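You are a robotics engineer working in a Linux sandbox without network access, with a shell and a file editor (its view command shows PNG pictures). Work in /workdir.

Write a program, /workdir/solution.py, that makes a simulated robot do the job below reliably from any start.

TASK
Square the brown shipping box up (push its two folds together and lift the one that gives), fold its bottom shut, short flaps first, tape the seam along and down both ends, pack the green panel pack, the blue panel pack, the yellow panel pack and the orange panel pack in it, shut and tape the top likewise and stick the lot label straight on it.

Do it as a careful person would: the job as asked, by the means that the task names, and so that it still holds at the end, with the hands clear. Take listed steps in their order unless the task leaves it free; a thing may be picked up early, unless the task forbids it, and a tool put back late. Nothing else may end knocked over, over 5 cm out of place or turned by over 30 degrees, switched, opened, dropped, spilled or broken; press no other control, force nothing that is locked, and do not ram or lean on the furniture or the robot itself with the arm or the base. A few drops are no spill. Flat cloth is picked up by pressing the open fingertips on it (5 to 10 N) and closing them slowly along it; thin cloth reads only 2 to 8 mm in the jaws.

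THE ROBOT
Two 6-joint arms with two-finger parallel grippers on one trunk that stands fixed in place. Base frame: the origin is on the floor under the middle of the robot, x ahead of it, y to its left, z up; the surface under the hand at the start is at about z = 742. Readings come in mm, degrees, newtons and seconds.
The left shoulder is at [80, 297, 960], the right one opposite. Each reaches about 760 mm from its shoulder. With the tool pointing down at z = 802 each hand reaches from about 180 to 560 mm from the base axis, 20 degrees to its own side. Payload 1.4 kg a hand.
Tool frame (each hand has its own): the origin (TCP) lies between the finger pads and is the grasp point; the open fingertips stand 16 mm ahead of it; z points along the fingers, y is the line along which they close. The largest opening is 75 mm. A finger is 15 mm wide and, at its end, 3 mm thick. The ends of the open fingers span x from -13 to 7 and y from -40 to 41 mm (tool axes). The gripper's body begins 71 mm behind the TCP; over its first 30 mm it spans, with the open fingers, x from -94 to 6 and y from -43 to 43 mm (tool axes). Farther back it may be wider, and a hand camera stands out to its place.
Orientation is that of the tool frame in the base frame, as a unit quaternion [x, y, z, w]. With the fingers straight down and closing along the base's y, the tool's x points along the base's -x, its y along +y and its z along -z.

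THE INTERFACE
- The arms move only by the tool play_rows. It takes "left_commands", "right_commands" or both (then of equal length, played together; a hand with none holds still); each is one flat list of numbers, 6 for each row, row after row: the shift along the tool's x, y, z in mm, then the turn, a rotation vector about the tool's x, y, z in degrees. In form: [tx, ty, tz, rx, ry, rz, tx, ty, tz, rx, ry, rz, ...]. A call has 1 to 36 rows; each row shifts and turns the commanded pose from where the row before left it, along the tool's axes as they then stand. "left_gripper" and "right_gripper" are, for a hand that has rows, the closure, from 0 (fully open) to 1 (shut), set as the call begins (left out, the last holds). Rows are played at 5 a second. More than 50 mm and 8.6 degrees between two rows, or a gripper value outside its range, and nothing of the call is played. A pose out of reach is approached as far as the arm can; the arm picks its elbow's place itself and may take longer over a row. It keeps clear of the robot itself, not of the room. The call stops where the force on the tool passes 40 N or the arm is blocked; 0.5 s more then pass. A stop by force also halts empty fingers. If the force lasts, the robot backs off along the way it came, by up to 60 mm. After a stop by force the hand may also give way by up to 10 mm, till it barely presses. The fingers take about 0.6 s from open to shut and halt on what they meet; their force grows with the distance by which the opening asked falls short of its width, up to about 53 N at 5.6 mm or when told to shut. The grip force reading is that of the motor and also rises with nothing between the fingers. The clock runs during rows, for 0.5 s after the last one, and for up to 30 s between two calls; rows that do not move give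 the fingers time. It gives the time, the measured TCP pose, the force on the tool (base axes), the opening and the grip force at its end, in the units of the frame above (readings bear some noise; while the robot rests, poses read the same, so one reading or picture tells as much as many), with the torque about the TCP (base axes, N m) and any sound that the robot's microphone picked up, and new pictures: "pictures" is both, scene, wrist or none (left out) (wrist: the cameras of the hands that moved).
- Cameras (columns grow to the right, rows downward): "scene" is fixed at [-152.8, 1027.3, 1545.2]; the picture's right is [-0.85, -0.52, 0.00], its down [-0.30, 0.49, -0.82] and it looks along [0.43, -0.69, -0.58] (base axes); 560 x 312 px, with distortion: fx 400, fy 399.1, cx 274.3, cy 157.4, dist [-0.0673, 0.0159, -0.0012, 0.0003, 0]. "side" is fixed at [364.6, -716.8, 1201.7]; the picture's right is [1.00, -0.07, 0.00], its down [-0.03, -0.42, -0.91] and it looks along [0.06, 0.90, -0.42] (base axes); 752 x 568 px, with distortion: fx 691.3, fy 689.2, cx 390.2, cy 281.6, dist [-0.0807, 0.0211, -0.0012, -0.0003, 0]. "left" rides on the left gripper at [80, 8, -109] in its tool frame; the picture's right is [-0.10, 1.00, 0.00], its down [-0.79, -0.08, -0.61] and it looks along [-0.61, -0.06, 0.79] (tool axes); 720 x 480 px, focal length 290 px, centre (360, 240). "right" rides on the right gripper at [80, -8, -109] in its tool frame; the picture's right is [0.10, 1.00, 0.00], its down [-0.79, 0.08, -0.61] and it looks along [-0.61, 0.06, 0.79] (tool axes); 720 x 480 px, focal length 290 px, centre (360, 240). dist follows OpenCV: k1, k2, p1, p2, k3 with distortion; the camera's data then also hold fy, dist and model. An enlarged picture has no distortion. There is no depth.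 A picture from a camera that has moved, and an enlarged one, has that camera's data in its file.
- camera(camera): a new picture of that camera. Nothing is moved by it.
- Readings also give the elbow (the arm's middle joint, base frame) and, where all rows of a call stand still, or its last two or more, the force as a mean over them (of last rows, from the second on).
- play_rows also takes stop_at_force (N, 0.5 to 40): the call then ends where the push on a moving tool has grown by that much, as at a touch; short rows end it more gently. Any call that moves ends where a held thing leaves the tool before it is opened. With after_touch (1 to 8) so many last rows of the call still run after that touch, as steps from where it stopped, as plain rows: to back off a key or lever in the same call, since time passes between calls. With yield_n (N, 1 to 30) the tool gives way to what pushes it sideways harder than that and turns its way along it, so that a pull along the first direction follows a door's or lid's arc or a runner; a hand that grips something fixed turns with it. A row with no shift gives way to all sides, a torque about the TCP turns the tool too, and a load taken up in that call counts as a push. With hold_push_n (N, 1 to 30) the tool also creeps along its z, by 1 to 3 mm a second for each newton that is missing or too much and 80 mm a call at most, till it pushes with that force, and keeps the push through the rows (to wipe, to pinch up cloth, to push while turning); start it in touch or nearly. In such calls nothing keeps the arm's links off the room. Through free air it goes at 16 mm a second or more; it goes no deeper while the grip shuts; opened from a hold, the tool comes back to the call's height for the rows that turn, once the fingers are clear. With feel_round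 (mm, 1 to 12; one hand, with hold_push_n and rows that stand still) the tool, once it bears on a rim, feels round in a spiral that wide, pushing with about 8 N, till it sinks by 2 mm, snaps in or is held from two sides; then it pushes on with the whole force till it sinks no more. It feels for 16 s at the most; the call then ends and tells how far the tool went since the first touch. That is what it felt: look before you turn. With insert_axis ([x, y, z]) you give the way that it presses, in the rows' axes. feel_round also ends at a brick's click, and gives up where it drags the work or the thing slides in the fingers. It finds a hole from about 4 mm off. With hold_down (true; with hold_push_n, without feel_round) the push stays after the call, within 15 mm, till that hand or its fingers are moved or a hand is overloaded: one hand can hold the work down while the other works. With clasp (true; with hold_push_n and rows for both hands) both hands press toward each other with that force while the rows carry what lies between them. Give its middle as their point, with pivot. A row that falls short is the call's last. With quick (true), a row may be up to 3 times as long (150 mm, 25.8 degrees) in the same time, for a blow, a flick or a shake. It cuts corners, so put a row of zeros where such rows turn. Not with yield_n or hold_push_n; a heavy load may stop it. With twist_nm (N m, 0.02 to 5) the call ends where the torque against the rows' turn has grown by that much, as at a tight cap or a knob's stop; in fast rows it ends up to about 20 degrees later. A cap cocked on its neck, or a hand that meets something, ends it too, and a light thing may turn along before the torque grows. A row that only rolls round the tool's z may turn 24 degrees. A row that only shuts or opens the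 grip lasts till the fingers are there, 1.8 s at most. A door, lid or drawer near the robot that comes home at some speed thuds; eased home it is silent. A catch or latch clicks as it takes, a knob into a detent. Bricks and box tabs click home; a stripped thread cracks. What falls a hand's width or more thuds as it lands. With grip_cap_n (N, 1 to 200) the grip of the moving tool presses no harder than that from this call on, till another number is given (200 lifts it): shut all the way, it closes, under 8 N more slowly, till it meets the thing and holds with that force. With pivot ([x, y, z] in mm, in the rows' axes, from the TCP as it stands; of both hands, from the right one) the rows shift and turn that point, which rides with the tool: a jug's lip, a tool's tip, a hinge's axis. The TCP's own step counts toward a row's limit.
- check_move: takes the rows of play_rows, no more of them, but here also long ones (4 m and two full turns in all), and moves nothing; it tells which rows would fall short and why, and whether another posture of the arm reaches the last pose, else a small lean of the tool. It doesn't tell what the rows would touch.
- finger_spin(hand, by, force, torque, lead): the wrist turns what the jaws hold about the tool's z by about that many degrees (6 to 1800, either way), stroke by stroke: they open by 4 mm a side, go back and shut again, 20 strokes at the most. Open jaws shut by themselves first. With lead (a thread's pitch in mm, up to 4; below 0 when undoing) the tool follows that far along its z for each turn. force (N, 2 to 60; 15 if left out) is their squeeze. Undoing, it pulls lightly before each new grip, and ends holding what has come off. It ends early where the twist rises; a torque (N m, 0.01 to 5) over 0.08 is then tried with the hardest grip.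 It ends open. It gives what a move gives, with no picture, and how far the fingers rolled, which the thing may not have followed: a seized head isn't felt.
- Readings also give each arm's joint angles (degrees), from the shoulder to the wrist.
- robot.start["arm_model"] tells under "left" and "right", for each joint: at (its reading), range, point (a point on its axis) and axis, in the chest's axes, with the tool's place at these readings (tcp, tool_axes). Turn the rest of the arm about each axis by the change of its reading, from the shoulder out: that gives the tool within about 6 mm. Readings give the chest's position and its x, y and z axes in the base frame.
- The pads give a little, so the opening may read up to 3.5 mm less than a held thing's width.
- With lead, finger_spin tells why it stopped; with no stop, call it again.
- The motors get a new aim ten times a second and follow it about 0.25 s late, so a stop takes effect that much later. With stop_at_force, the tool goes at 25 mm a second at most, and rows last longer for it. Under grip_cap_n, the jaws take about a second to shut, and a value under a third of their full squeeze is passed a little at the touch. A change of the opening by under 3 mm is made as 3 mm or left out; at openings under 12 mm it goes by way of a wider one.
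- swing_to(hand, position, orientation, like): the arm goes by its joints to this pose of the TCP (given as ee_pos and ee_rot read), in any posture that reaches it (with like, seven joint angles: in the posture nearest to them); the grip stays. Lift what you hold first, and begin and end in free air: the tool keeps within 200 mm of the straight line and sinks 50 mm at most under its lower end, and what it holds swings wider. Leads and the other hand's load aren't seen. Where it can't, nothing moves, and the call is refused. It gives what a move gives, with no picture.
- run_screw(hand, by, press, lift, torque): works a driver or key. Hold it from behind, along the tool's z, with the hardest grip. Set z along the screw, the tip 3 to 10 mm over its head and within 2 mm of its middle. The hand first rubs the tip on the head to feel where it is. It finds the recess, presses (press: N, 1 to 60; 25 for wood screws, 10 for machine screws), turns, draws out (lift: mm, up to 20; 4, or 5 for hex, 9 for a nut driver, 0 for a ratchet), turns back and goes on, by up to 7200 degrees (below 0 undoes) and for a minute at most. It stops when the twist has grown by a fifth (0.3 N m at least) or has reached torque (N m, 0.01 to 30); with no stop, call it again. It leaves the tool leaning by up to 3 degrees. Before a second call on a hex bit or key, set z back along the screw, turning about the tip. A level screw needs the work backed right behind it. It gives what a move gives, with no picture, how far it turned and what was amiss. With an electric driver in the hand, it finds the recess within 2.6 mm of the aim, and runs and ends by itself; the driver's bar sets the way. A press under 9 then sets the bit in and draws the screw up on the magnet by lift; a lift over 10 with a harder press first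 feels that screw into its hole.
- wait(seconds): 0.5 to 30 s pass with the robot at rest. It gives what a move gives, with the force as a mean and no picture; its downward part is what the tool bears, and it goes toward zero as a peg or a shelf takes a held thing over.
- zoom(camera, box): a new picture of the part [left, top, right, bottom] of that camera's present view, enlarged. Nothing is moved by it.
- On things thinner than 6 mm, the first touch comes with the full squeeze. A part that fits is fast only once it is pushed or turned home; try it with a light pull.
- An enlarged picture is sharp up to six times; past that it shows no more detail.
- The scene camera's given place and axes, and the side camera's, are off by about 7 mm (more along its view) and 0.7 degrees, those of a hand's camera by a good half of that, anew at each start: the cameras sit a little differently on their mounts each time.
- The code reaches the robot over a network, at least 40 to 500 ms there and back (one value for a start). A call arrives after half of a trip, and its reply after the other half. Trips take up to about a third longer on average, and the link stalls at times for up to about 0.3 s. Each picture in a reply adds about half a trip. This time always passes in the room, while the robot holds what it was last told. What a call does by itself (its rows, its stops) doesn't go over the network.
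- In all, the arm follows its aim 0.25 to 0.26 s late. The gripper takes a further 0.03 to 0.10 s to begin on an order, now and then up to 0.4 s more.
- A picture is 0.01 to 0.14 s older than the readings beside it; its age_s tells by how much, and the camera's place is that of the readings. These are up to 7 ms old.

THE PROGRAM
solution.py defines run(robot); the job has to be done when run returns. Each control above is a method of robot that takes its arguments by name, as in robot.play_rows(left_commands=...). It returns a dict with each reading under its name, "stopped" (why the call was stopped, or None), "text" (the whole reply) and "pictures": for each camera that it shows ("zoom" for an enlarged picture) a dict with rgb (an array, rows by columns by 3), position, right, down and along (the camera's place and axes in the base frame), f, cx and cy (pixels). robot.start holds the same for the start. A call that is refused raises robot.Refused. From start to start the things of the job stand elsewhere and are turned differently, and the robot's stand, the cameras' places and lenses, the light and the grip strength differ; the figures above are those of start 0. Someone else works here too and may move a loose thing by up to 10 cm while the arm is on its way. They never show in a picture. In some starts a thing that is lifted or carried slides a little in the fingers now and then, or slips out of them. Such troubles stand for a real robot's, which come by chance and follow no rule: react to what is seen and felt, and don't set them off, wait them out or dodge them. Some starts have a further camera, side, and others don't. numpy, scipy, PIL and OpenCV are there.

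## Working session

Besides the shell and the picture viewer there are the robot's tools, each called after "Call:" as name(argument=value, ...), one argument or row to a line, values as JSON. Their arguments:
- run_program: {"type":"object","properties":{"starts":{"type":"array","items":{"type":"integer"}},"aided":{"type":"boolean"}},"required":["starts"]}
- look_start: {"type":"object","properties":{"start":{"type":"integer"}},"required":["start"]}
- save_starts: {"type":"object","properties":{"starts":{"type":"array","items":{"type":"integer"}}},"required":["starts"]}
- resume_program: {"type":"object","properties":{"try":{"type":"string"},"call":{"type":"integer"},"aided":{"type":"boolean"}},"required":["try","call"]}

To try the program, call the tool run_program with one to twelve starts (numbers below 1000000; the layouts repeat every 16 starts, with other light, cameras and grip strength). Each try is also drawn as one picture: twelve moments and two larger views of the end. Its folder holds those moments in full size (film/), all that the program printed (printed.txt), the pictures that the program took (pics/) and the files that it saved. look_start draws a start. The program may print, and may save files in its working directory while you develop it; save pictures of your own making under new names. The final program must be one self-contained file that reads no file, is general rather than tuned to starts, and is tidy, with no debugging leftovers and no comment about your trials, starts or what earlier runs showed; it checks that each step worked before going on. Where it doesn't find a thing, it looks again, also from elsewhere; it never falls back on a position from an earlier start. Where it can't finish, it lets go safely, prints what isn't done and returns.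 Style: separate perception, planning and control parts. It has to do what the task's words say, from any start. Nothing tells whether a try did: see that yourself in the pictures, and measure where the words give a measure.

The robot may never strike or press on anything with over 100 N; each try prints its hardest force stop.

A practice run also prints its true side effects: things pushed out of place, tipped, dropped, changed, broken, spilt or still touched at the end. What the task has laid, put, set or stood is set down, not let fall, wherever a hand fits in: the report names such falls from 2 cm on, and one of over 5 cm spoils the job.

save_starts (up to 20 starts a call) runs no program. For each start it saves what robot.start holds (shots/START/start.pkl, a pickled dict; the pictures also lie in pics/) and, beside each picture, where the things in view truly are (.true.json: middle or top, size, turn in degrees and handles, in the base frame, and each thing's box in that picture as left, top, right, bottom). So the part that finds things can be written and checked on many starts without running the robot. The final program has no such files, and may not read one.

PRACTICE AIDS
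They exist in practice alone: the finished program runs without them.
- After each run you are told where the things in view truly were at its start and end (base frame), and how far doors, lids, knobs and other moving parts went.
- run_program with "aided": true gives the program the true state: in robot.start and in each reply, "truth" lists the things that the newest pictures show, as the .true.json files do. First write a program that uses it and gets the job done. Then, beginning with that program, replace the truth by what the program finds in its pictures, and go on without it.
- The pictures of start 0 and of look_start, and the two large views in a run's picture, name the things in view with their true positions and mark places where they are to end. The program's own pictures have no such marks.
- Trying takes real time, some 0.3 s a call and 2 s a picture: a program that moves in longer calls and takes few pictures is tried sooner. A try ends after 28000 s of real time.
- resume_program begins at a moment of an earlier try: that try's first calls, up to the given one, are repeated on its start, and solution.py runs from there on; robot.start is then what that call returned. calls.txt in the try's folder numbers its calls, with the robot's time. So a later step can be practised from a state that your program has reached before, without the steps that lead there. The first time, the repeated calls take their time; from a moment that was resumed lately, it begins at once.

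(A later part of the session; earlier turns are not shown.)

```bash
cd /workdir; cat src/10_geometry.py src/20_arm.py src/30_view.py src/45_fitting.py
```

```text
import itertools
import re
from functools import cached_property, lru_cache, partial

import cv2
import numpy as np
from scipy.ndimage import map_coordinates
from scipy.spatial.distance import cdist
from scipy.spatial.transform import Rotation

# ======================================================================================
# Geometry (mm and degrees, base frame)
# ======================================================================================

EX, EY, EZ = np.eye(3)
HANDS = ('left', 'right')
SIDE = {'left': 1, 'right': -1}
OTHER = {'left': 'right', 'right': 'left'}
TABLE_Z = 740.0
MAT_Z = 742.0


class Failure(Exception):
    """A step cannot be completed."""


class Setback(Failure):
    """A step went wrong in a way that another attempt may mend."""


def vec(*values):
    return np.array(values, float)


def unit(v):
    v = np.asarray(v, float)
    return v / np.linalg.norm(v)


def cosd(a):
    return np.cos(np.radians(a))


def sind(a):
    return np.sin(np.radians(a))


def wrap(angle, period=360.0):
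    return (angle + period / 2) % period - period / 2


def heading(v):
    return float(np.degrees(np.arctan2(v[1], v[0])))


def level(angle):
    """Horizontal unit vector with this heading."""
    return vec(cosd(angle), sind(angle), 0)


def skew(v):
    """Cross-product matrix of one vector or of many."""
    v = np.asarray(v, float)
    m = np.zeros(v.shape + (3,))
    m[..., 0, 1], m[..., 0, 2], m[..., 1, 2] = -v[..., 2], v[..., 1], -v[..., 0]
    return m - np.swapaxes(m, -1, -2)


def from_rotvec(v):
    return cv2.Rodrigues(np.radians(np.asarray(v, float)))[0]


def to_rotvec(R):
    return np.degrees(cv2.Rodrigues(np.ascontiguousarray(R))[0].ravel())


def turn(axis, angle):
    return from_rotvec(unit(axis) * angle)


def axes(z, x):
    """Rotation with this z axis and an x axis as near to x as can be."""
    z = unit(z)
    x = unit(np.asarray(x, float) - z * (z @ x))
    return np.column_stack([x, np.cross(z, x), z])


DOWN = axes(-EZ, -EX)


class Pose:
    """A rigid frame; `a @ b` composes frames or maps points."""

    def __init__(self, p=(0, 0, 0), R=np.eye(3)):
        self.p, self.R = np.array(p, float), np.array(R, float)

    def __matmul__(self, other):
        if isinstance(other, Pose):
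            return Pose(self.p + self.R @ other.p, self.R @ other.R)
        return np.asarray(other, float) @ self.R.T + self.p

    @property
    def yaw(self):
        return heading(self.R[:, 0])

    def inv(self):
        return Pose(-self.R.T @ self.p, self.R.T)

    def moved(self, shift):
        return Pose(self.p + shift, self.R)

    def turned(self, axis, angle, about):
        R = turn(axis, angle)
        return Pose(about + R @ (self.p - about), R @ self.R)

    def blend(self, other, part):
        return Pose(self.p + (other.p - self.p) * part, self.R @ from_rotvec(to_rotvec(self.R.T @ other.R) * part))

    def gap(self, other):
        """Distance and angle to another frame."""
        return np.linalg.norm(other.p - self.p), np.linalg.norm(to_rotvec(self.R.T @ other.R))


def flat_pose(centre, yaw):
    return Pose(centre, turn(EZ, yaw))


def at_height(pose, z):
    return Pose((pose.p[0], pose.p[1], z), pose.R)


# ======================================================================================
# Arm kinematics
# ======================================================================================

JOINT_RANGE = np.array([[-148, 173], [-88, 118], [2, 166], [-88, 88], [2, 178], [-118, 118]], float)
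JOINT_FLEX = vec(0, .05, .03, .4, .6, .2)       # degrees per N m
JOINT_GIVE = vec(.716, .716, .716, 5.73, 5.73, 5.73)       # degrees per N m by which a motor trails its command
JOINT_PLAY = vec(0, 0, 0, .1, .1, .06)          # degrees, taken up by gravity
UPPER_ARM, FOREARM, WRIST_LINK, HAND_LENGTH, HAND_OFFSET = 264.0, np.hypot(60, 245), 74.1, 166.25, 44.0
WIDEST = 75.0
CAMERA_MOUNT = {
    'left': Pose((81.2, 9.15, -110.05), axes((-.6092, -.059, .7908), (-.0967, .9953, 0))),
    'right': Pose((80.1, -7.85, -109.2), axes((-.6091, .0602, .7908), (.098, .9952, 0)))}


def outward(hand, point):
    """The level direction from a hand's shoulder to a point."""
    return unit((point - vec(60, 300 * SIDE[hand], 0)) * (1, 1, 0))


class Arm:
    """One arm: its nominal kinematics, and how far the real one departs from its readings."""

    def __init__(self, hand):
        self.hand, s = hand, SIDE[hand]
        self.side = s
        self.points = np.array([[60, 300 * s, 919.1], [80, 300 * s, 960], [80, 300 * s, 1224], [20, 300 * s, 1469],
                                [-19.5, 300 * s, 1543.1], [20, 264.8 * s, 1543.1]])
        self.axes = np.array([[0, 0, -s], [0, 1, 0], [0, 1, 0], [0, 1, 0], [-s, 0, 0], [0, 1, 0]], float)
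        self.zero_tool = Pose((64, 133.8 * s, 1543.1), axes((0, -s, 0), EX))
        self.errors = np.zeros(15)      # joint offsets (6), base shift (3), camera shift (3), camera turn (3)
        self.grey = vec(55, 55, 55)     # how its camera shows its own grey gripper

    def chain(self, q):
        """Nominal tool pose, and a point on and the direction of each joint's axis."""
        R, t, points, directions = np.eye(3), np.zeros(3), [], []
        for point, axis, angle in zip(self.points, self.axes, q):
            points.append(R @ point + t)
            directions.append(R @ axis)
            R = R @ from_rotvec(axis * angle)
            t = points[-1] - R @ point
        return Pose(t, R) @ self.zero_tool, np.array(points), np.array(directions)

    def forward(self, q):
        return self.chain(q)[0]

    def inverse(self, pose):
        """Nominal joint angles (elbow up) and the arm's spare length; below 0 is out of reach."""
        s = self.side
        wrist = pose.p - HAND_OFFSET * pose.R[:, 0] - HAND_LENGTH * pose.R[:, 2] - vec(60, 300 * s, 960)
        azimuth = heading(wrist)
        x, _, z = (turn(EZ, -azimuth) @ pose.R).T
        pitch = np.degrees(np.arctan2(z[0], z[2]))
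        pitch += 360 * (pitch < -70)
        out = np.hypot(wrist[0], wrist[1]) - 20 - WRIST_LINK * sind(pitch)
        up = wrist[2] - WRIST_LINK * cosd(pitch)
        span = np.hypot(out, up)
        bend = np.arccos(np.clip((span ** 2 - UPPER_ARM ** 2 - FOREARM ** 2) / (2 * UPPER_ARM * FOREARM), -1, 1))
        shoulder = np.degrees(np.arctan2(out, up) - np.arctan2(FOREARM * np.sin(bend), UPPER_ARM + FOREARM * np.cos(bend)))
        elbow = np.degrees(bend + np.arctan2(60, 245))
        x0 = vec(cosd(pitch), 0, -sind(pitch))
        q = vec(-s * azimuth, shoulder, elbow, pitch - shoulder - elbow, np.degrees(np.arccos(np.clip(-s * z[1], -1, 1))),
                -s * np.degrees(np.arctan2(np.cross(x0, x) @ z, x0 @ x)))
        return q, UPPER_ARM + FOREARM - span

    def bend(self, q):
        """True minus read joint angles: offsets, and flex and play under the arm's own weight."""
        tool, points, directions = self.chain(q)
        wrist = tool @ (-HAND_OFFSET, 0, -HAND_LENGTH)
        centres = np.array([points[0], (points[1] + points[2]) / 2, (points[2] + points[3]) / 2, (points[3] + wrist) / 2,
                            wrist, tool @ (-36, 0, -91)])
        weights = vec(0, 12.2, 8.3, 4.5, 3.4, 4.9)
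        lever = np.cumsum((weights[:, None] * centres)[::-1], 0)[::-1] - np.cumsum(weights[::-1])[::-1, None] * points
        torque = (lever[:, 0] * directions[:, 1] - lever[:, 1] * directions[:, 0]) / 1000
        return self.errors[:6] + JOINT_FLEX * torque + JOINT_PLAY * np.tanh(torque / .03)

    def torques(self, q, forces):
        """Joint torques from outside forces, each given as (point in the tool frame, force)."""
        tool, points, directions = self.chain(q)
        return sum(((np.cross(tool @ at - points, force) * directions).sum(1) / 1000 for at, force in forces), np.zeros(6))

    def correction(self, q, torques=0):
        """The motion that takes anything read on the hand at these angles to its true place."""
        return self.forward(q + self.bend(q) + JOINT_FLEX * torques).moved(self.errors[6:9]) @ self.forward(q).inv()

    def mount(self):
        nominal = CAMERA_MOUNT[self.hand]
        return Pose(nominal.p + self.errors[9:12], from_rotvec(self.errors[12:15]) @ nominal.R)

    def angles_for(self, pose, forces=()):
        """The angles to ask for so that the tool truly has this pose under these forces, and their margin to the limits."""
        true, spare = self.inverse(pose.moved(-self.errors[6:9]))
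        q = true - self.bend(true)
        if forces:
            q = q - (JOINT_FLEX + JOINT_GIVE) * self.torques(true, forces)
        return q, min((q - JOINT_RANGE[:, 0]).min(), (JOINT_RANGE[:, 1] - q).min(), spare / 2)

    def pose_at(self, q, forces=()):
        """Where the tool truly comes to rest when these angles are asked for."""
        true = q
        for _ in range(3):
            true = q + self.bend(true) + (JOINT_FLEX + JOINT_GIVE) * self.torques(true, forces)
        return self.forward(true).moved(self.errors[6:9])


# ======================================================================================
# Perception: pictures
# ======================================================================================


class View:
    """A hand camera's picture, placed where that camera truly was; `screens` are spheres that may hide the scene."""

    def __init__(self, picture, arm, q, opening, torques, screens):
        self.rgb, self.arm, self.q, self.opening, self.torques = picture['rgb'], arm, q, opening, torques
        self.f, self.centre = picture['f'], vec(picture['cx'], picture['cy']) - .5
        self.read = Pose(picture['position'], axes(picture['along'], picture['right']))
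        self.screens, self.outlines = screens, {}
        self.place()

    def place(self):
        """Applies the arm's present calibration."""
        self.tool = self.arm.correction(self.q, self.torques) @ self.read @ CAMERA_MOUNT[self.arm.hand].inv()
        self.pose = self.tool @ self.arm.mount()

    def project(self, points):
        """Pixels and depths of points."""
        d = (np.asarray(points, float) - self.pose.p) @ self.pose.R
        return self.centre + self.f * d[..., :2] / np.maximum(d[..., 2:], 1), d[..., 2]

    def rays(self, pixels):
        xy = (np.asarray(pixels, float) - self.centre) / self.f
        d = np.concatenate([xy, np.ones_like(xy[..., :1])], -1) @ self.pose.R.T
        return d / np.linalg.norm(d, axis=-1, keepdims=True)

    def sample(self, image, points):
        """An image's values at the places where these points show; 0 outside the picture."""
        pixels, depths = self.project(points)
        return map_coordinates(image, np.moveaxis(pixels, -1, 0)[::-1], np.float32, order=1) * (depths > 20)

    @cached_property
    def clear(self):
        """Mask of the pixels that the robot itself does not cover."""
        mask = np.ones(self.rgb.shape[:2], np.uint8)
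        finger = np.array([(11, -2, 19), (11, 7, 19), (-14, -2, 19), (-14, 7, 19),
                           (-94, -2, -66), (9, -2, -66), (9, 26, -66), (-94, 26, -66)]) + EY * self.opening / 2
        for part in (finger, finger * (1, -1, 1), cuboid((106, 104, 65), (-43, 0, -92.5))):
            pixels = self.project(self.tool @ part)[0]
            cv2.fillConvexPoly(mask, cv2.convexHull(np.clip(pixels, -9000, 9000).astype(np.int32)), 0)
        offsets = self.screens[:, :3] - self.pose.p
        tangents = np.sqrt(np.maximum((offsets ** 2).sum(1) - (self.screens[:, 3] + 8) ** 2, 0))
        pixels = np.dstack(np.meshgrid(np.arange(3, mask.shape[1], 6), np.arange(3, mask.shape[0], 6)))
        return mask * cv2.resize((self.rays(pixels) @ offsets.T < tangents).all(2).astype(np.uint8), mask.shape[::-1])

    @cached_property
    def tints(self):
        """Logarithms of red over green, of green over blue, and of green over the gripper's grey."""
        light = np.log(cv2.GaussianBlur(self.rgb, (3, 3), .6) / self.arm.grey + .07).astype(np.float32)
        return light[..., 0] - light[..., 1], light[..., 1] - light[..., 2], light[..., 1]

    @cached_property
    def masks(self):
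        """The pixels of each colour."""
        a, b, light = self.tints
        table = (a < -.22) & (b > -.02) & (b < .4)
        neutral = (np.abs(a) < .14) & (np.abs(b) < .15)
        masks = {'table': table, 'grey': neutral & (light < 1.05), 'white': neutral & (light >= 1.05),
                 'green': table & (light > np.median(light[table]) + .17) if table.any() else table,
                 'card': (a > .07) & (a < .34) & (b > .17) & (b < .56), 'red': (a > .55) & (b < .4),
                 'orange': (a > .28) & (a < .85) & (b >= .5), 'yellow': (a > -.2) & (a <= .28) & (b >= .56),
                 'blue': (a < -.3) & (b < -.17), 'dark': (light < -.9) | neutral & (light < 0)}
        masks = {name: mask.astype(np.uint8) for name, mask in masks.items()}
        masks['card'] = cv2.morphologyEx(masks['card'], cv2.MORPH_CLOSE, np.ones((3, 3)))
        labels = cv2.morphologyEx(masks['white'], cv2.MORPH_CLOSE, np.ones((3, 3)))
        cv2.drawContours(masks['white'], cv2.findContours(labels, cv2.RETR_EXTERNAL, cv2.CHAIN_APPROX_NONE)[0], -1, 1, -1)
        return {name: cv2.medianBlur(mask, 3) for name, mask in masks.items()}

    def known(self, colour):
        """Mask of the pixels that tell whether a thing of this colour is there, and not behind another."""
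        hiding = ('red', 'orange', 'yellow', 'blue') if colour == 'card' else ('card',) if colour in PACK_COLOURS else ()
        hidden = sum((self.masks[name] for name in hiding), np.zeros_like(self.clear))
        return self.clear * (cv2.dilate(cv2.erode(hidden, np.ones((3, 3))), np.ones((7, 7))) == 0)

    def outline(self, colour):
        """Each pixel's distance outside this colour's outline, and the mask of the pixels that count."""
        if colour not in self.outlines:
            mask, known = self.masks[colour], self.known(colour)
            outside, inside = (np.minimum(cv2.distanceTransform(1 - side * known, cv2.DIST_L2, 5), 500) for side in (mask, 1 - mask))
            distance = cv2.GaussianBlur(outside - inside + mask - np.float32(.5), (3, 3), .8)
            self.outlines[colour] = distance, cv2.erode(known, np.ones((7, 7)), borderValue=0)
        return self.outlines[colour]


# ======================================================================================
# Perception: fitting shapes to coloured outlines
# ======================================================================================

ON_TABLE = vec(60, 60, 1.5, 0, 0, 30)       # how far a thing may have shifted and turned, in its own axes
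IN_FINGERS = vec(12, 1, 6, 1, 8, 1)
OUTLINE_TOLERANCE = 3.0


class Sighting:
    """A fitted pose and joints, the share and length of the outline that agree with them, and their uncertainty."""

    def __init__(self, pose, joints, share, length, doubt):
        self.pose, self.joints, self.share, self.length, self.doubt = pose, joints, share, length, doubt

    def sound(self, share=.6, doubt=3.0):
        return self.share >= share and self.doubt <= doubt


def outline_samples(view, parts, known):
    """Points on the visible outline of a union of convex parts: their weights on the corners, and the mm that each stands for."""
    pixels, depths = view.project(np.vstack(parts))
    starts = np.cumsum([0] + [len(part) for part in parts])
    hulls = [start + cv2.convexHull(pixels[start:end].astype(np.float32), returnPoints=False)[:, 0]
             for start, end in zip(starts, starts[1:]) if depths[start:end].min() > 10]
    covered = np.zeros_like(known)
    weights, lengths = [np.zeros((0, len(pixels)))], []
    for hull in hulls:
        cv2.fillConvexPoly(covered, np.round(np.clip(pixels[hull], -9000, 9000)).astype(np.int32), 1)
        for i, j in zip(hull, np.roll(hull, 1)):
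            length = np.linalg.norm(pixels[i] - pixels[j]) * np.sqrt(depths[i] * depths[j]) / view.f
            count = int(np.clip(length / 7, 1, 16))
            part = (np.arange(count) + .5) / count
            weights.append(np.zeros((count, len(pixels))))
            weights[-1][:, i], weights[-1][:, j] = part, 1 - part
            lengths += [length / count] * count
    weights = np.vstack(weights)
    seen = view.sample(known * (1 - cv2.erode(covered, np.ones((5, 5)))), weights @ np.vstack(parts)) > .9
    return weights[seen], np.array(lengths)[seen]


def fit_shape(shape, views, guess, spread=ON_TABLE, scales=(25, 15, 8, 5, 3, 2, 1.5, 1.5)):
    """Moves a shape from a guessed pose until its outlines lie on those in the views."""
    spreads = np.r_[spread, shape.spreads]
    basis = np.diag(spreads)[spreads > 0]

    def placed(state):
        change = state @ basis
        pose, joints = guess @ Pose(change[:3], from_rotvec(change[3:6])), shape.joints + change[6:]
        return pose, joints, {colour: [pose @ part for part in parts] for colour, parts in shape.layers(*joints).items()}

    state, probe = np.zeros(len(basis)), np.diag(.4 / spreads[spreads > 0])
    for scale in scales:
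        variants = [placed(state + change)[2] for change in np.vstack([0 * state, probe])]
        misses, lengths = [], []
        for colour, parts in variants[0].items():
            corners = np.array([np.vstack(variant[colour]) for variant in variants])
            for view in views:
                distance, known = view.outline(colour)
                weights, length = outline_samples(view, parts, known)
                misses.append(view.sample(distance, weights @ corners) * view.project(weights @ corners[0])[1] / view.f)
                lengths.append(length)
        misses, lengths = np.hstack(misses), np.concatenate(lengths)
        slopes = (misses[1:] - misses[0]) / np.diag(probe)[:, None]
        weighted = slopes * lengths / 30 / (1 + (misses[0] / scale) ** 2) ** 2 / (scale / 1.5) ** 2
        covariance = np.linalg.inv(weighted @ slopes.T + np.eye(len(state)))
        state = state - covariance @ (weighted @ misses[0] + state)
    agreeing = lengths @ (np.abs(misses[0]) < OUTLINE_TOLERANCE)
    doubt = np.sqrt(np.diag(basis.T @ covariance @ basis)[:6].max())
    return Sighting(*placed(state)[:2], agreeing / max(lengths.sum(), 1), agreeing, doubt)


class Chart:
    """A top view of the table's reachable part, as a grid of cells."""

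    CELL, ORIGIN, CELLS = 4.0, vec(80, -900), (200, 450)

    @classmethod
    def points(cls, z):
        cells = np.moveaxis(np.indices(cls.CELLS), 0, -1)
        return np.dstack([cls.ORIGIN + cls.CELL * cells, np.full(cls.CELLS, z)])

    @classmethod
    def votes(cls, views, colour, z):
        """For each cell at this height, from -1 to 1, how far the views agree that it has this colour."""
        points = cls.points(z)
        total, count = 0, .3
        for view in views:
            known = view.known(colour)
            total += view.sample(known * (2 * view.masks[colour].astype(np.float32) - 1), points)
            count += view.sample(known, points)
        return total / count


def likely_poses(shape, views, z, yaws, count=3):
    """The places on the table where a shape's top view matches the colours best."""
    layers = shape.layers(*shape.joints)
    reach = int(max(np.linalg.norm(np.vstack(parts)[:, :2], axis=1).max() for parts in layers.values()) / Chart.CELL) + 5
    scores = np.zeros((len(yaws),) + Chart.CELLS, np.float32)
    for colour, parts in layers.items():
        votes = Chart.votes(views, colour, z + parts[0][:, 2].max())
        for score, yaw in zip(scores, yaws):
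            inside = np.zeros((2 * reach + 1,) * 2, np.float32)
            for part in parts:
                cells = (flat_pose((0, 0, 0), yaw) @ part)[:, 1::-1] / Chart.CELL + reach
                cv2.fillConvexPoly(inside, cv2.convexHull(np.round(cells).astype(np.int32)), 1)
            rim = cv2.dilate(inside, np.ones((7, 7))) - inside
            score += cv2.filter2D(votes, -1, inside / inside.sum() - rim / rim.sum(), borderType=cv2.BORDER_CONSTANT)
    poses = []
    for _ in range(count):
        k, i, j = np.unravel_index(scores.argmax(), scores.shape)
        poses.append(flat_pose((*(Chart.ORIGIN + Chart.CELL * vec(i, j)), z), yaws[k]))
        scores[:, max(i - 6, 0):i + 7, max(j - 6, 0):j + 7] = -9
    return poses


def best_sighting(sightings):
    return max(sightings, key=lambda s: s.share * min(1, 3 / s.doubt) * s.length ** .2)


def search_shape(shape, views, z, yaws):
    """Finds a shape anywhere on the table."""
    return best_sighting([fit_shape(shape, views, pose) for pose in likely_poses(shape, views, z, yaws)])
```

```bash
cd /workdir; cat build.py dev/harness.py tools/plan.py tools/sub.py tools/uplay.py; wc -l tools/*.py; ls runs | tail -15; df -h . | tail -1
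```

```text
#!/usr/bin/env python3
# build.py final | [RUN_START:CALL | RUN_START@STEP ...] [first=N] [last=N] [extra files]
import sys,glob,pickle,os
src=''.join(open(f).read() for f in sorted(glob.glob('/workdir/src/*.py')))
out=os.environ.get('OUT','/workdir/solution.py')
if sys.argv[1:]!=['final']:
    opt=dict(first=None,last=99); R=None; extra=''
    for a in sys.argv[1:]:
        if '=' in a: opt[a.split('=')[0]]=int(a.split('=')[1])
        elif a.endswith('.py'): extra+=open(a).read()
        else:
            run,k=a.replace('@',':').split(':'); run,_,st=run.partition('_'); d=glob.glob(f'/workdir/runs/{int(run):03d}_start{st or "*"}')[0]
            log=pickle.load(open(d+'/log.pkl','rb'))
            e=[x for x in log if (any(s.startswith(f'STEP {k} ') for s in x['say']) or x is log[-1] if '@' in a else x['n']==int(k))][0]
            R=dict(n=e['n'],truth=e['truth'],job=e['job'],step=e['step'],read={k:v for k,v in e.items() if k.startswith(('left','right','time','stopped'))})
            print('resume',os.path.basename(d),'call',e['n'],'step',e['step'])
    src+='\nimport pickle\nRESUME=pickle.loads(%r)\nFIRST,LAST=%r,%r\n'%(pickle.dumps(R),opt['first'],opt['last'])+open('/workdir/dev/harness.py').read()+extra
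compile(src,'solution.py','exec'); open(out,'w').write(src)


# ---------------------------------------------------------------- development harness
import pickle, time, traceback, io, sys, zlib
np.set_printoptions(precision=1, suppress=True, linewidth=200)
class _P(pickle.Pickler):
    def persistent_id(s,o):
        if isinstance(o,Spy): return '<robot>'
        if isinstance(o,dict) and 'left_ee_pos' in o: return '<reading>'
        if isinstance(o,View): return '<view>'
        n=getattr(o,'__name__',None) if callable(o) else None
        return n if n and globals().get(n) is o else None
def freeze(o):
    f=io.BytesIO(); _P(f).dump(o); return zlib.compress(f.getvalue())
def thaw(b,spy=None,reading=None):
    class U(pickle.Unpickler):
        def persistent_load(s,n): return spy if n=='<robot>' else reading if n=='<reading>' else None if n=='<view>' else globals()[n]
    return U(io.BytesIO(zlib.decompress(b))).load()
class Spy:
    def __init__(s,robot):
        s.r=robot; s.start=robot.start; s.Refused=robot.Refused; s.n=0; s.log=[]; s.truth={}; s.cpu=time.process_time(); s.job=None
        if RESUME: s.n=RESUME['n']; s.truth=RESUME['truth']
        s.note(robot.start,'start',{})
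    def note(s,r,what,kw):
        for t in r.get('truth') or []:
            k=t['name'].replace('brown shipping ','')
            if s.truth.get(k)!=t: s.truth[k]=t
        e={k:v for k,v in {**(s.job.rig.reading if s.job and what in('camera','zoom') else {}),**r}.items() if k not in('truth','pictures','text','arm_model') and 'chest' not in k}
        f=sys._getframe(); where=[]
        while f:
            if f.f_globals is globals() and f.f_code.co_name not in('note','f','run','persist','play','follow','move','sweep','<lambda>','w','<module>','<listcomp>'): where.append(f.f_code.co_name)
            f=f.f_back
        e.update(n=s.n,what=what,truth=dict(s.truth),fresh=[t['name'].replace('brown shipping ','') for t in r.get('truth') or []],args={k:(len(v)//6 if 'commands' in k else v) for k,v in kw.items()},where=where[::-1],say=[],views=[])
        s.log.append(e)
    def snap(s):
        if s.job: s.log[-1].update(job=freeze(s.job),step=s.step)
    def __getattr__(s,name):
        def f(**kw):
            cpu=time.process_time()-s.cpu
            if 'job' not in s.log[-1]: s.snap()
            r=getattr(s.r,name)(**kw); s.n+=1; s.note(r,name,kw); s.log[-1]['cpu']=cpu; s.cpu=time.process_time()
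            return r
        return f
def say(*a): SPY.log[-1]['say'].append(' '.join(str(round(x,2) if isinstance(x,float) else x) for x in a))
def _tap(owner,name,after):
    old=owner[name] if isinstance(owner,dict) else getattr(owner,name)
    def w(*a,**k):
        r=old(*a,**k); after(r,*a,**k); return r
    owner.__setitem__(name,w) if isinstance(owner,dict) else setattr(owner,name,w)
def _keep(r,v,picture,arm,q,opening,torques=0,screens=()):
    if type(SPY.r).__name__=='Mock': return
    jpg=cv2.imencode('.jpg',v.rgb,[cv2.IMWRITE_JPEG_QUALITY,93,cv2.IMWRITE_JPEG_SAMPLING_FACTOR,cv2.IMWRITE_JPEG_SAMPLING_FACTOR_444])[1]
    SPY.log[-1]['views'].append(dict(picture=dict(picture,rgb=jpg),hand=arm.hand,q=q,opening=opening,torques=torques,screens=np.float32(screens)))
def _print(*a): say('PRINT',*a); sys.stdout.write('[%d] %s\n'%(SPY.n,' '.join(map(str,a))[:130]))
def run(robot):
    global SPY, print
    SPY=spy=Spy(robot); print=_print
    _tap(View,'__init__',_keep)
    if robot.start.get('truth'): _tap(Rig,'look',lambda r,*a:spy.step and spy.camera(camera='scene'))
    _tap(globals(),'recognise',lambda r,t,*a,**k:say('see',t.name,*((r[1].pose.p,round(r[1].pose.yaw,1),r[1].joints,'share',float(r[1].share),'doubt',float(r[1].doubt)) if r else('NOT FOUND',))))
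    _tap(globals(),'fit_shape',lambda r,*a,**k:sys._getframe(2).f_code.co_name.startswith(('confirm','check')) and say('conf',r.pose.p,round(r.pose.yaw,1),r.joints,'share',float(r.share),'doubt',float(r.doubt)))
    _tap(globals(),'need',lambda r,c,score,what,*a:say('need',what,float(score)))
    _tap(Rig,'overshoot',lambda r,g,h:say('overshoot',h,float(r)))
    _tap(Worker,'check_load',lambda r,w,h:say('load',r.grip.p,to_rotvec(r.grip.R@DOWN.T)))
    job=thaw(RESUME['job'],spy,dict(RESUME['read'],text='')) if RESUME else Job(spy)
    spy.job=job; steps=job.steps(); spy.step=FIRST if FIRST is not None else RESUME['step'] if RESUME else 0
    try:
        if 'main' in globals(): return main(job)
        while spy.step<min(len(steps),LAST+1):
            say('STEP',spy.step,steps[spy.step][0]); spy.snap()
            job.persist(steps[spy.step][1]); spy.step+=1
        spy.snap()
        if spy.step==len(steps): job.finish()
        print('reached step',spy.step,'t',job.rig.reading['time'])
    except Exception as e:
        say(traceback.format_exc()[-1500:] if not isinstance(e,Failure) else '')
        print('EXC step',spy.step,repr(e)[:100]); print([f'{f.name}:{f.lineno}' for f in traceback.extract_tb(e.__traceback__)][-5:])
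        if type(robot).__name__=='Mock' and not isinstance(e,Failure): raise
    finally:
        if 'job' not in spy.log[-1]: spy.snap()
        pickle.dump(spy.log,open('log.pkl','wb'))
exec(open('/workdir/tools/lib.py').read())
LAY=pickle.load(open('/workdir/tools/layouts.pkl','rb'))
def planner(k):
    l=LAY[k]; s=Scene(); p,R,half=l['card']; s.fixed=FURNITURE+[Block(Pose(p,R),2*half)]; s.table=l['table']
    for n,(p,y) in l['seen'].items(): s[n].pose=flat_pose(p,y)
    return Planner(arms_of(l['errors']),s)
def chart(s,title='',spheres=None,extra=(),res=3.6):
    im=np.full((int(720/res),int(1440/res),3),255,np.uint8); px=lambda P:np.round(np.column_stack([640-np.asarray(P)[:,1],800-np.asarray(P)[:,0]])/res).astype(np.int32)
    cv2.fillConvexPoly(im,px(s.table),(205,235,215))
    for x in range(100,800,100): im[px([(x,0)])[0,1],::4]=120
    for y in range(-700,601,100): im[::4,px([(0,y)])[0,0]]=120 if y else 0
    for x in spheres if spheres is not None else (): cv2.circle(im,tuple(px([x])[0].tolist()),int(x[3]/res),(255,150,255),1)
    c=s.fixed[2]; cv2.polylines(im,[px(c.pose@np.array([(-28,-235,-165),(-28,235,-165)]))],False,(0,0,0),2)
    for n,t in s.items():
        for b in t.blocks() if t.pose else (): cv2.fillConvexPoly(im,cv2.convexHull(px(b.corners())),{'box':MC['card'],'tape gun':(255,0,0),'lot label':(90,90,90),**MC}[n])
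    for b in extra: cv2.polylines(im,[cv2.convexHull(px(b.corners()))],True,(0,0,255),1)
    cv2.putText(im,str(title),(3,15),0,.5,(0,0,0)); return im
def sub(p,a,b):
    import glob
    p=glob.glob('/workdir/src/%s*'%p)[0] if '/' not in p else p; s=open(p).read(); assert s.count(a)==1,(p,s.count(a),a); open(p,'w').write(s.replace(a,b))
def swap(p,start,end,new):
    """replace from `start` up to (not including) `end`"""
    import glob
    p=glob.glob('/workdir/src/%s*'%p)[0] if '/' not in p else p; s=open(p).read(); assert s.count(start)==1,(p,s.count(start),start); a=s.index(start); b=s.index(end,a+1) if end else len(s); open(p,'w').write(s[:a]+new+s[b:])
exec(open('/workdir/tools/lib.py').read())
LAY=pickle.load(open('/workdir/tools/layouts.pkl','rb'))
for run in sys.argv[1:]:
  for d in sorted(glob.glob('/workdir/runs/%03d_*'%int(run))):
    L=pickle.load(open(d+'/log.pkl','rb')); k=int(d.split('start')[1])%16
    es=[e for e in L if any(s.startswith('need work') for s in e['say'])]
    if not es: print(k,'no survey'); e=[e for e in L if e['step']==0][-1]; LAY[k]['truth'].update(e['truth']); continue
    e=es[0]; j=thaw(e['job'],e); c=j.scene.fixed[2]
    LAY[k]['truth'].update(e['truth']); LAY[k].update(table=j.scene.table,card=(c.pose.p,c.pose.R,c.half),errors={h:a.errors for h,a in j.rig.arms.items()} if np.any(j.rig.arms['left'].errors) and np.any(j.rig.arms['right'].errors) else {h:a.errors for h,a in job_at(L,e['n']-1).rig.arms.items()},seen={n:(t.pose.p,t.pose.yaw) for n,t in j.scene.items()})
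    foot=c.pose@(-28,0,-165); print(k,'card',foot[:2],round(c.pose.yaw),'table',j.scene.table.min(0),j.scene.table.max(0),'spot',j.spot and j.spot.p[:2],[s for s in e['say'] if s.startswith('need work')])
pickle.dump(LAY,open('/workdir/tools/layouts.pkl','wb'))
   54 tools/anchor.py
   67 tools/dry.py
   37 tools/fitkin.py
   39 tools/fitkin2.py
   20 tools/kin.py
   14 tools/layouts.py
   78 tools/lib.py
   15 tools/montage.py
   25 tools/ortho.py
   17 tools/plan.py
   76 tools/sfm.py
   10 tools/sq.py
    7 tools/sub.py
   35 tools/tr.py
   11 tools/uplay.py
  505 total
061_start32
062_start31
062_start32
063_start32
064_start32
065_start32
066_start32
067_start33
067_start34
067_start35
067_start36
067_start37
067_start38
067_start39
067_start40
/dev/vda        252G  4.2G   78G   6% /
```

```bash
cd /workdir; cat tools/dry.py tools/lib.py tools/tr.py
```

```text
#!/usr/bin/env python3
# dry.py layout... : run solution.py against a kinematic mock (no physics, perception replaced by belief)
import sys,pickle,os,time,numpy as np
from scipy.spatial.transform import Rotation
LAY=pickle.load(open('/workdir/tools/layouts.pkl','rb'))
def dry(k):
    F=os.environ.get('OUT','/workdir/solution.py')
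    N={}; exec(compile(open(F).read(),F,'exec'),N); T=LAY[k]['truth']; Pose=N['Pose']; fp=N['flat_pose']
    class Mock:
        class Refused(Exception): pass
        def __init__(s):
            s.start=pickle.load(open(f'/workdir/shots/{116+(k-116)%16}/start.pkl','rb')); R=N.get('RESUME')
            s.pics=s.start['pictures']; s.r=dict(R['read'] if R else s.start); s.t=s.r['time']; s.held={}
            s.arms={h:N['Arm'](h) for h in N['HANDS']}
            s.p=N['thaw'](R['job']).rig.aim if R else {h:Pose(s.r[h+'_ee_pos'],Rotation.from_quat(s.r[h+'_ee_rot']).as_matrix()) for h in N['HANDS']}
        def out(s):
            for h,p in s.p.items():
                g=N['SPY'].job.rig; q=s.arms[h].inverse(p)[0]; f=(g.last[h] or N['Step'](None)).forces(g.loads[h])
                if f:
                    q0=q
                    for _ in range(3): q=q0+N['JOINT_GIVE']*g.arms[h].torques(q,f)
                    p=s.arms[h].forward(q)
                s.r.update({h+'_ee_pos':list(p.p),h+'_ee_rot':list(Rotation.from_matrix(p.R).as_quat()),h+'_joint angles':list(np.insert(q,2,0))})
            s.r.update(time=round(s.t,1),stopped=None,text='',pictures=dict(s.pics,zoom=s.pics['left'])); s.r.pop('truth',None); return dict(s.r)
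        def play_rows(s,**a):
            for h in s.p:
                rows=np.array(a.get(h+'_commands',[])).reshape(-1,6); worst=9
                if len(rows): n=len(rows)
                elif h+'_gripper' in a: print('gripper without rows')
                for r in rows:
                    assert np.linalg.norm(r[:3])<=50 and np.linalg.norm(r[3:])<=8.6,('row too long',r)
                    s.p[h]=s.p[h]@Pose(r[:3],N['from_rotvec'](r[3:]))
                    q,sp=s.arms[h].inverse(s.p[h]); m=min((q-N['JOINT_RANGE'][:,0]).min(),(N['JOINT_RANGE'][:,1]-q).min(),sp/2)
                    if m<worst: worst,wq=m,q
                if worst<-1: N['print']('UNREACH',h,round(worst,1),wq,sys._getframe(4).f_code.co_name,sys._getframe(5).f_code.co_name)
                if h+'_gripper' in a:
                    w=75*(1-a[h+'_gripper'])
                    if w==0 and 'grip_cap_n' in a: s.held[h]=45 if a['grip_cap_n']<100 else 22
                    elif w>s.held.get(h,0): s.held[h]=0
                    s.r[h+'_width']=max(w,s.held.get(h,0))
            s.t+=.2*n+.9; r=s.out(); g=N['SPY'].job.rig; g.reading=r
            gap=N['apart'](g.spheres('left'),g.spheres('right'))
            if gap<0: N['print']('ARMS TOUCH',round(gap),sys._getframe(4).f_code.co_name,sys._getframe(5).f_code.co_name)
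            return r
        def swing_to(s,hand,position,orientation,like=None):
            s.p[hand]=Pose(position,Rotation.from_quat(orientation).as_matrix()); return s.out()
        def __getattr__(s,n): return lambda **k: s.out()
    def true_pose(name):
        if 'seen' in LAY[k]: return fp(*LAY[k]['seen'][name])
        if name=='box': return fp(T['box']['centre'],T['box']['yaw'])
        if name=='tape gun': t=T.get('red tape gun') or LAY[0]['truth']['red tape gun']; return fp(t['handles'][0],t['yaw'])
        if name=='lot label': t=T['label feeder']; return fp(t['centre'],t['yaw'])@Pose((0,-38,0))
        t=T[name+' panel pack']; return fp(t['centre'],t['yaw'])
    def card(points):
        if 'card' in LAY[k]: p,R,half=LAY[k]['card']; return N['Block'](Pose(p,R),2*half)
        t=T.get('boxing leaflet',dict(centre=[720,60],yaw=-90,size=[420,193])); R=N['turn'](N['EZ'],t['yaw']+90); foot=np.array([*t['centre'][:2],740])-R[:,0]*t['size'][1]/2
        return N['Block'](Pose(foot,R@N['turn'](N['EY'],31)),(60,470,330),(28,0,165))
    def cal(arms,views):
        for h,e in LAY[k].get('errors',{}).items(): arms[h].errors=e.copy()
        return np.zeros((0,3)),True
    N['calibrate_arms']=cal; N['find_card']=card; N['height_error']=lambda *a:0
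    N['find_table']=lambda v:LAY[k].get('table',np.float32([[250,-700],[900,-700],[900,700],[250,700]]))
    N['recognise']=lambda t,v,*a:(t,N['Sighting'](t.pose or true_pose(t.name),t.shape.joints,1,500,.5))
    N['fit_shape']=lambda sh,v,g,*a,**k:N['Sighting'](g,sh.joints,1,500,.5)
    if os.path.exists('/workdir/tools/dry_patch.py'): exec(open('/workdir/tools/dry_patch.py').read(),N)
    d=f'/tmp/dry/000_start{k}'; os.makedirs(d,exist_ok=True); os.chdir(d); t=time.process_time(); print('== layout',k); m=Mock(); N['run'](m); print('   cpu',round(time.process_time()-t))
for k in sys.argv[1:]: dry(int(k))
# offline helpers: exec the src modules, load logs, build Views
import glob,pickle,sys,os,json,time
for _f in sorted(glob.glob('/workdir/src/*.py')): exec(compile(open(_f).read(),_f,'exec'))
np.set_printoptions(precision=1, suppress=True, linewidth=200)
from PIL import Image
def load(run,start='*'):
    return pickle.load(open(glob.glob(f'/workdir/runs/{int(run):03d}_start{start}')[0]+'/log.pkl','rb'))
def arms_of(errors):
    arms={h:Arm(h) for h in HANDS}
    for h in HANDS: arms[h].errors=np.array(errors[h],float)
    return arms
def views_of(log,arms=None):
    """{call: View} for hand pictures and their zooms"""
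    arms=arms or arms_of(log[-1]['errors']); out={}; last=None
    for k,e in enumerate(log):
        if 'left_joint angles' in e: last=e
        elif last is None: last=e['read']
        for c,p in (e.get('pictures') or {}).items():
            h=c if c in HANDS else None
            if c=='zoom':
                h=[h for h in HANDS if np.linalg.norm(np.array(p['position'])-last[h+'_ee_pos'])<150]; h=h[0] if h else None
            if h: out[(e.get('n',k),c)]=View(p,arms[h],np.array(last[h+'_joint angles'])[[0,1,3,4,5,6]],last[h+'_width'])
    for a in arms.values():
        g=[v.rgb[400:450,200:500].mean((0,1)) for (n,c),v in out.items() if v.arm is a and c!='zoom']
        if g: a.grey=np.mean(g,0)
    return out
def ortho(view,frame,xr,yr,res=.5):
    xs=np.arange(*xr,res); ys=np.arange(yr[1],yr[0],-res); X,Y=np.meshgrid(xs,ys)
    px,d=view.project(frame@np.stack([X,Y,0*X],-1)); px[d<5]=-10
    return cv2.remap(view.rgb,px.astype(np.float32),None,cv2.INTER_LINEAR)
def grid(img,xr,yr,res=.5,step=20):
    img=img.copy()
    for x in range(int(np.ceil(xr[0]/step))*step,int(xr[1]),step):
        c=int((x-xr[0])/res); img[::3,c]=(0,255,255); cv2.putText(img,str(x),(c+1,10),0,.33,(255,255,0))
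    for y in range(int(np.ceil(yr[0]/step))*step,int(yr[1]),step):
        r=int((yr[1]-y)/res)-1; img[r,::3]=(0,255,255); cv2.putText(img,str(y),(0,r-1),0,.33,(255,255,0))
    return img
def sheet(imgs,cols,out='/workdir/view/m.png',w=None):
    if w: imgs=[cv2.resize(i,(w,int(i.shape[0]*w/i.shape[1])),interpolation=cv2.INTER_AREA) for i in imgs]
    imgs=[np.dstack([i]*3) if i.ndim==2 else i for i in imgs]
    H=max(i.shape[0] for i in imgs); W=max(i.shape[1] for i in imgs); rows=-(-len(imgs)//cols)
    M=np.zeros((H*rows,W*cols,3),np.uint8)
    for k,i in enumerate(imgs): M[H*(k//cols):H*(k//cols)+i.shape[0],W*(k%cols):W*(k%cols)+i.shape[1]]=i
    Image.fromarray(M).save(out)
def triangulate(pairs):
    A=np.zeros((3,3)); b=np.zeros(3)
    for v,px in pairs:
        d=v.rays(px); P=np.eye(3)-np.outer(d,d); A+=P; b+=P@v.pose.p
    p=np.linalg.solve(A,b); return p,[round(float(np.linalg.norm(v.project(p)[0]-px)),1) for v,px in pairs]
def draw(view,shape,s,img=None,col=(255,0,255)):
    img=view.rgb.copy() if img is None else img
    for parts in shape.layers(*s.joints).values():
        for p in parts:
            px,d=view.project(s.pose@p)
            if d.min()>10: cv2.polylines(img,[cv2.convexHull(np.round(px*8).astype(np.int32))],True,col,1,cv2.LINE_AA,3)
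    return img
MC=dict(table=(0,70,40),grey=(110,110,110),green=(0,255,0),card=(200,160,110),red=(255,0,0),orange=(255,128,0),yellow=(255,255,0),blue=(0,80,255),white=(255,255,255))
def classes(v):
    im=np.zeros_like(v.rgb)
    for k,c in MC.items(): im[v.masks[k]>0]=c
    im[v.clear==0]//=3; return im
import io,zlib
class Spy: pass
def thaw(b,reading=None):
    class U(pickle.Unpickler):
        def persistent_load(s,n): return reading if n=='<reading>' else None if n[0]=='<' else globals()[n]
    return U(io.BytesIO(zlib.decompress(b))).load()
def entry(log,n): return [e for e in log if e['n']==n][0] if n>=0 else log[n]
def job_at(log,n): e=entry(log,n); return thaw(e['job'],e)
def pics(log,lo=0,hi=9999,arms=None):
    """new-style log -> list of Views (with .n, .truth)"""
    arms=arms or job_at(log,-1).rig.arms; out=[]
    for e in log:
        for v in e['views'] if lo<=e['n']<=hi else ():
            out.append(View(dict(v['picture'],rgb=cv2.imdecode(v['picture']['rgb'],1)),arms[v['hand']],v['q'],v['opening'],v['torques'],v['screens'].astype(float))); out[-1].n=e['n']; out[-1].truth=e['truth']
    return out
def tagged(v,img=None):
    img=(v.rgb if img is None else img).copy(); cv2.putText(img,'%d %s'%(v.n,v.arm.hand[0]),(5,470),0,1,(255,255,0),2); return img
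#!/usr/bin/env python3
# tr.py RUN START [from [to]] [-a] [-t name,name]: trace of a run (RUN 0 = dry); default only calls with news
import sys,glob,pickle,numpy as np
a=[x for x in sys.argv[1:]]; allc='-a' in a; names=[]
if '-t' in a: i=a.index('-t'); names=a[i+1].split(','); del a[i:i+2]
hands='-h' in a
a=[x for x in a if x[0]!='-']
d=glob.glob(('/tmp/dry' if int(a[0])==0 else '/workdir/runs')+f'/{int(a[0]):03d}_start{a[1]}')[0]; L=pickle.load(open(d+'/log.pkl','rb'))
def num(x,end=0):
    if x[0]!='@': return int(x)
    return next((e['n'] for e in L if any(s.startswith(f'STEP {int(x[1:])+end} ') for s in e['say'])),9999)
lo=num(a[2]) if len(a)>2 else 0; hi=num(a[3],1) if len(a)>3 else 9999
def box(T):
    if 'box' not in T: return ''
    g=lambda n:'%.0f'%T['box '+n]['now'] if 'box '+n in T else '?'
    b=T['box']; o='box(%.0f,%.0f,%.0f)y%.0f t%.0f'%(*b['centre'],b['yaw'],b['tilt'])
    if 'box back wall' in T and b['tilt']>45: o='mid(%.0f,%.0f,%.0f)y%.0f t%.0f'%(*(np.add(b['centre'],T['box back wall']['centre'])/2),b['yaw'],b['tilt'])
    return o+' w'+g('right wall')+' B'+'/'.join(g(s+' bottom flap') for s in('left','right','front','back'))+' T'+'/'.join(g(s+' top flap') for s in('left','right','front','back'))
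def thing(T,n): return ' '.join('%s(%.0f,%.0f,%.0f)y%.0f t%.0f'%(n,*(t.get('handles') or [t['centre']])[0],t['yaw'],t['tilt']) for k,t in T.items() if n in k and 'yaw' in t and 'centre' in t)
last=None
_p=print; _n=[0]
def print(*x):
    _n[0]+=1
    if _n[0]>70: _p('...'); sys.exit()
    _p(' '.join(map(str,x))[:190])
for e in L:
    if not lo<=e['n']<=hi: continue
    st=' '.join(box(e['truth']) if n=='box' else thing(e['truth'],n) for n in names or ['box'])
    snd=[f'{k}:{str(v)[:70]}' for k,v in e.items() if 'sound' in k or 'reach' in k or k=='stopped' and v]
    say=[s for s in e['say'] if allc or not s.startswith('need look')]
    if allc or st!=last or snd or say or e.get('cpu',0)>8:
        h=' '.join('%s%s F%s w%s'%(k[0],np.round(e[k+'_ee_pos']).astype(int).tolist(),np.round(e[k+'_force']).astype(int).tolist(),e[k+'_width']) for k in('left','right') if k+'_commands' in e['args']).replace(', ',',') if hands else ''
        print(e['n'],'%.0fs'%e.get('time',0),'>'.join(e['where'][-3:]),''.join(k[0].upper() for k in e['args'] if 'commands' in k),'cpu%.0f'%e['cpu'] if e.get('cpu',0)>2 else '',h,st if st!=last else '',*snd)
        if say: print('      ',' | '.join(s.replace('overshoot ','ov ') for s in say)) if len(say)<3 else [print('      ',s) for s in say]
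    last=st
```

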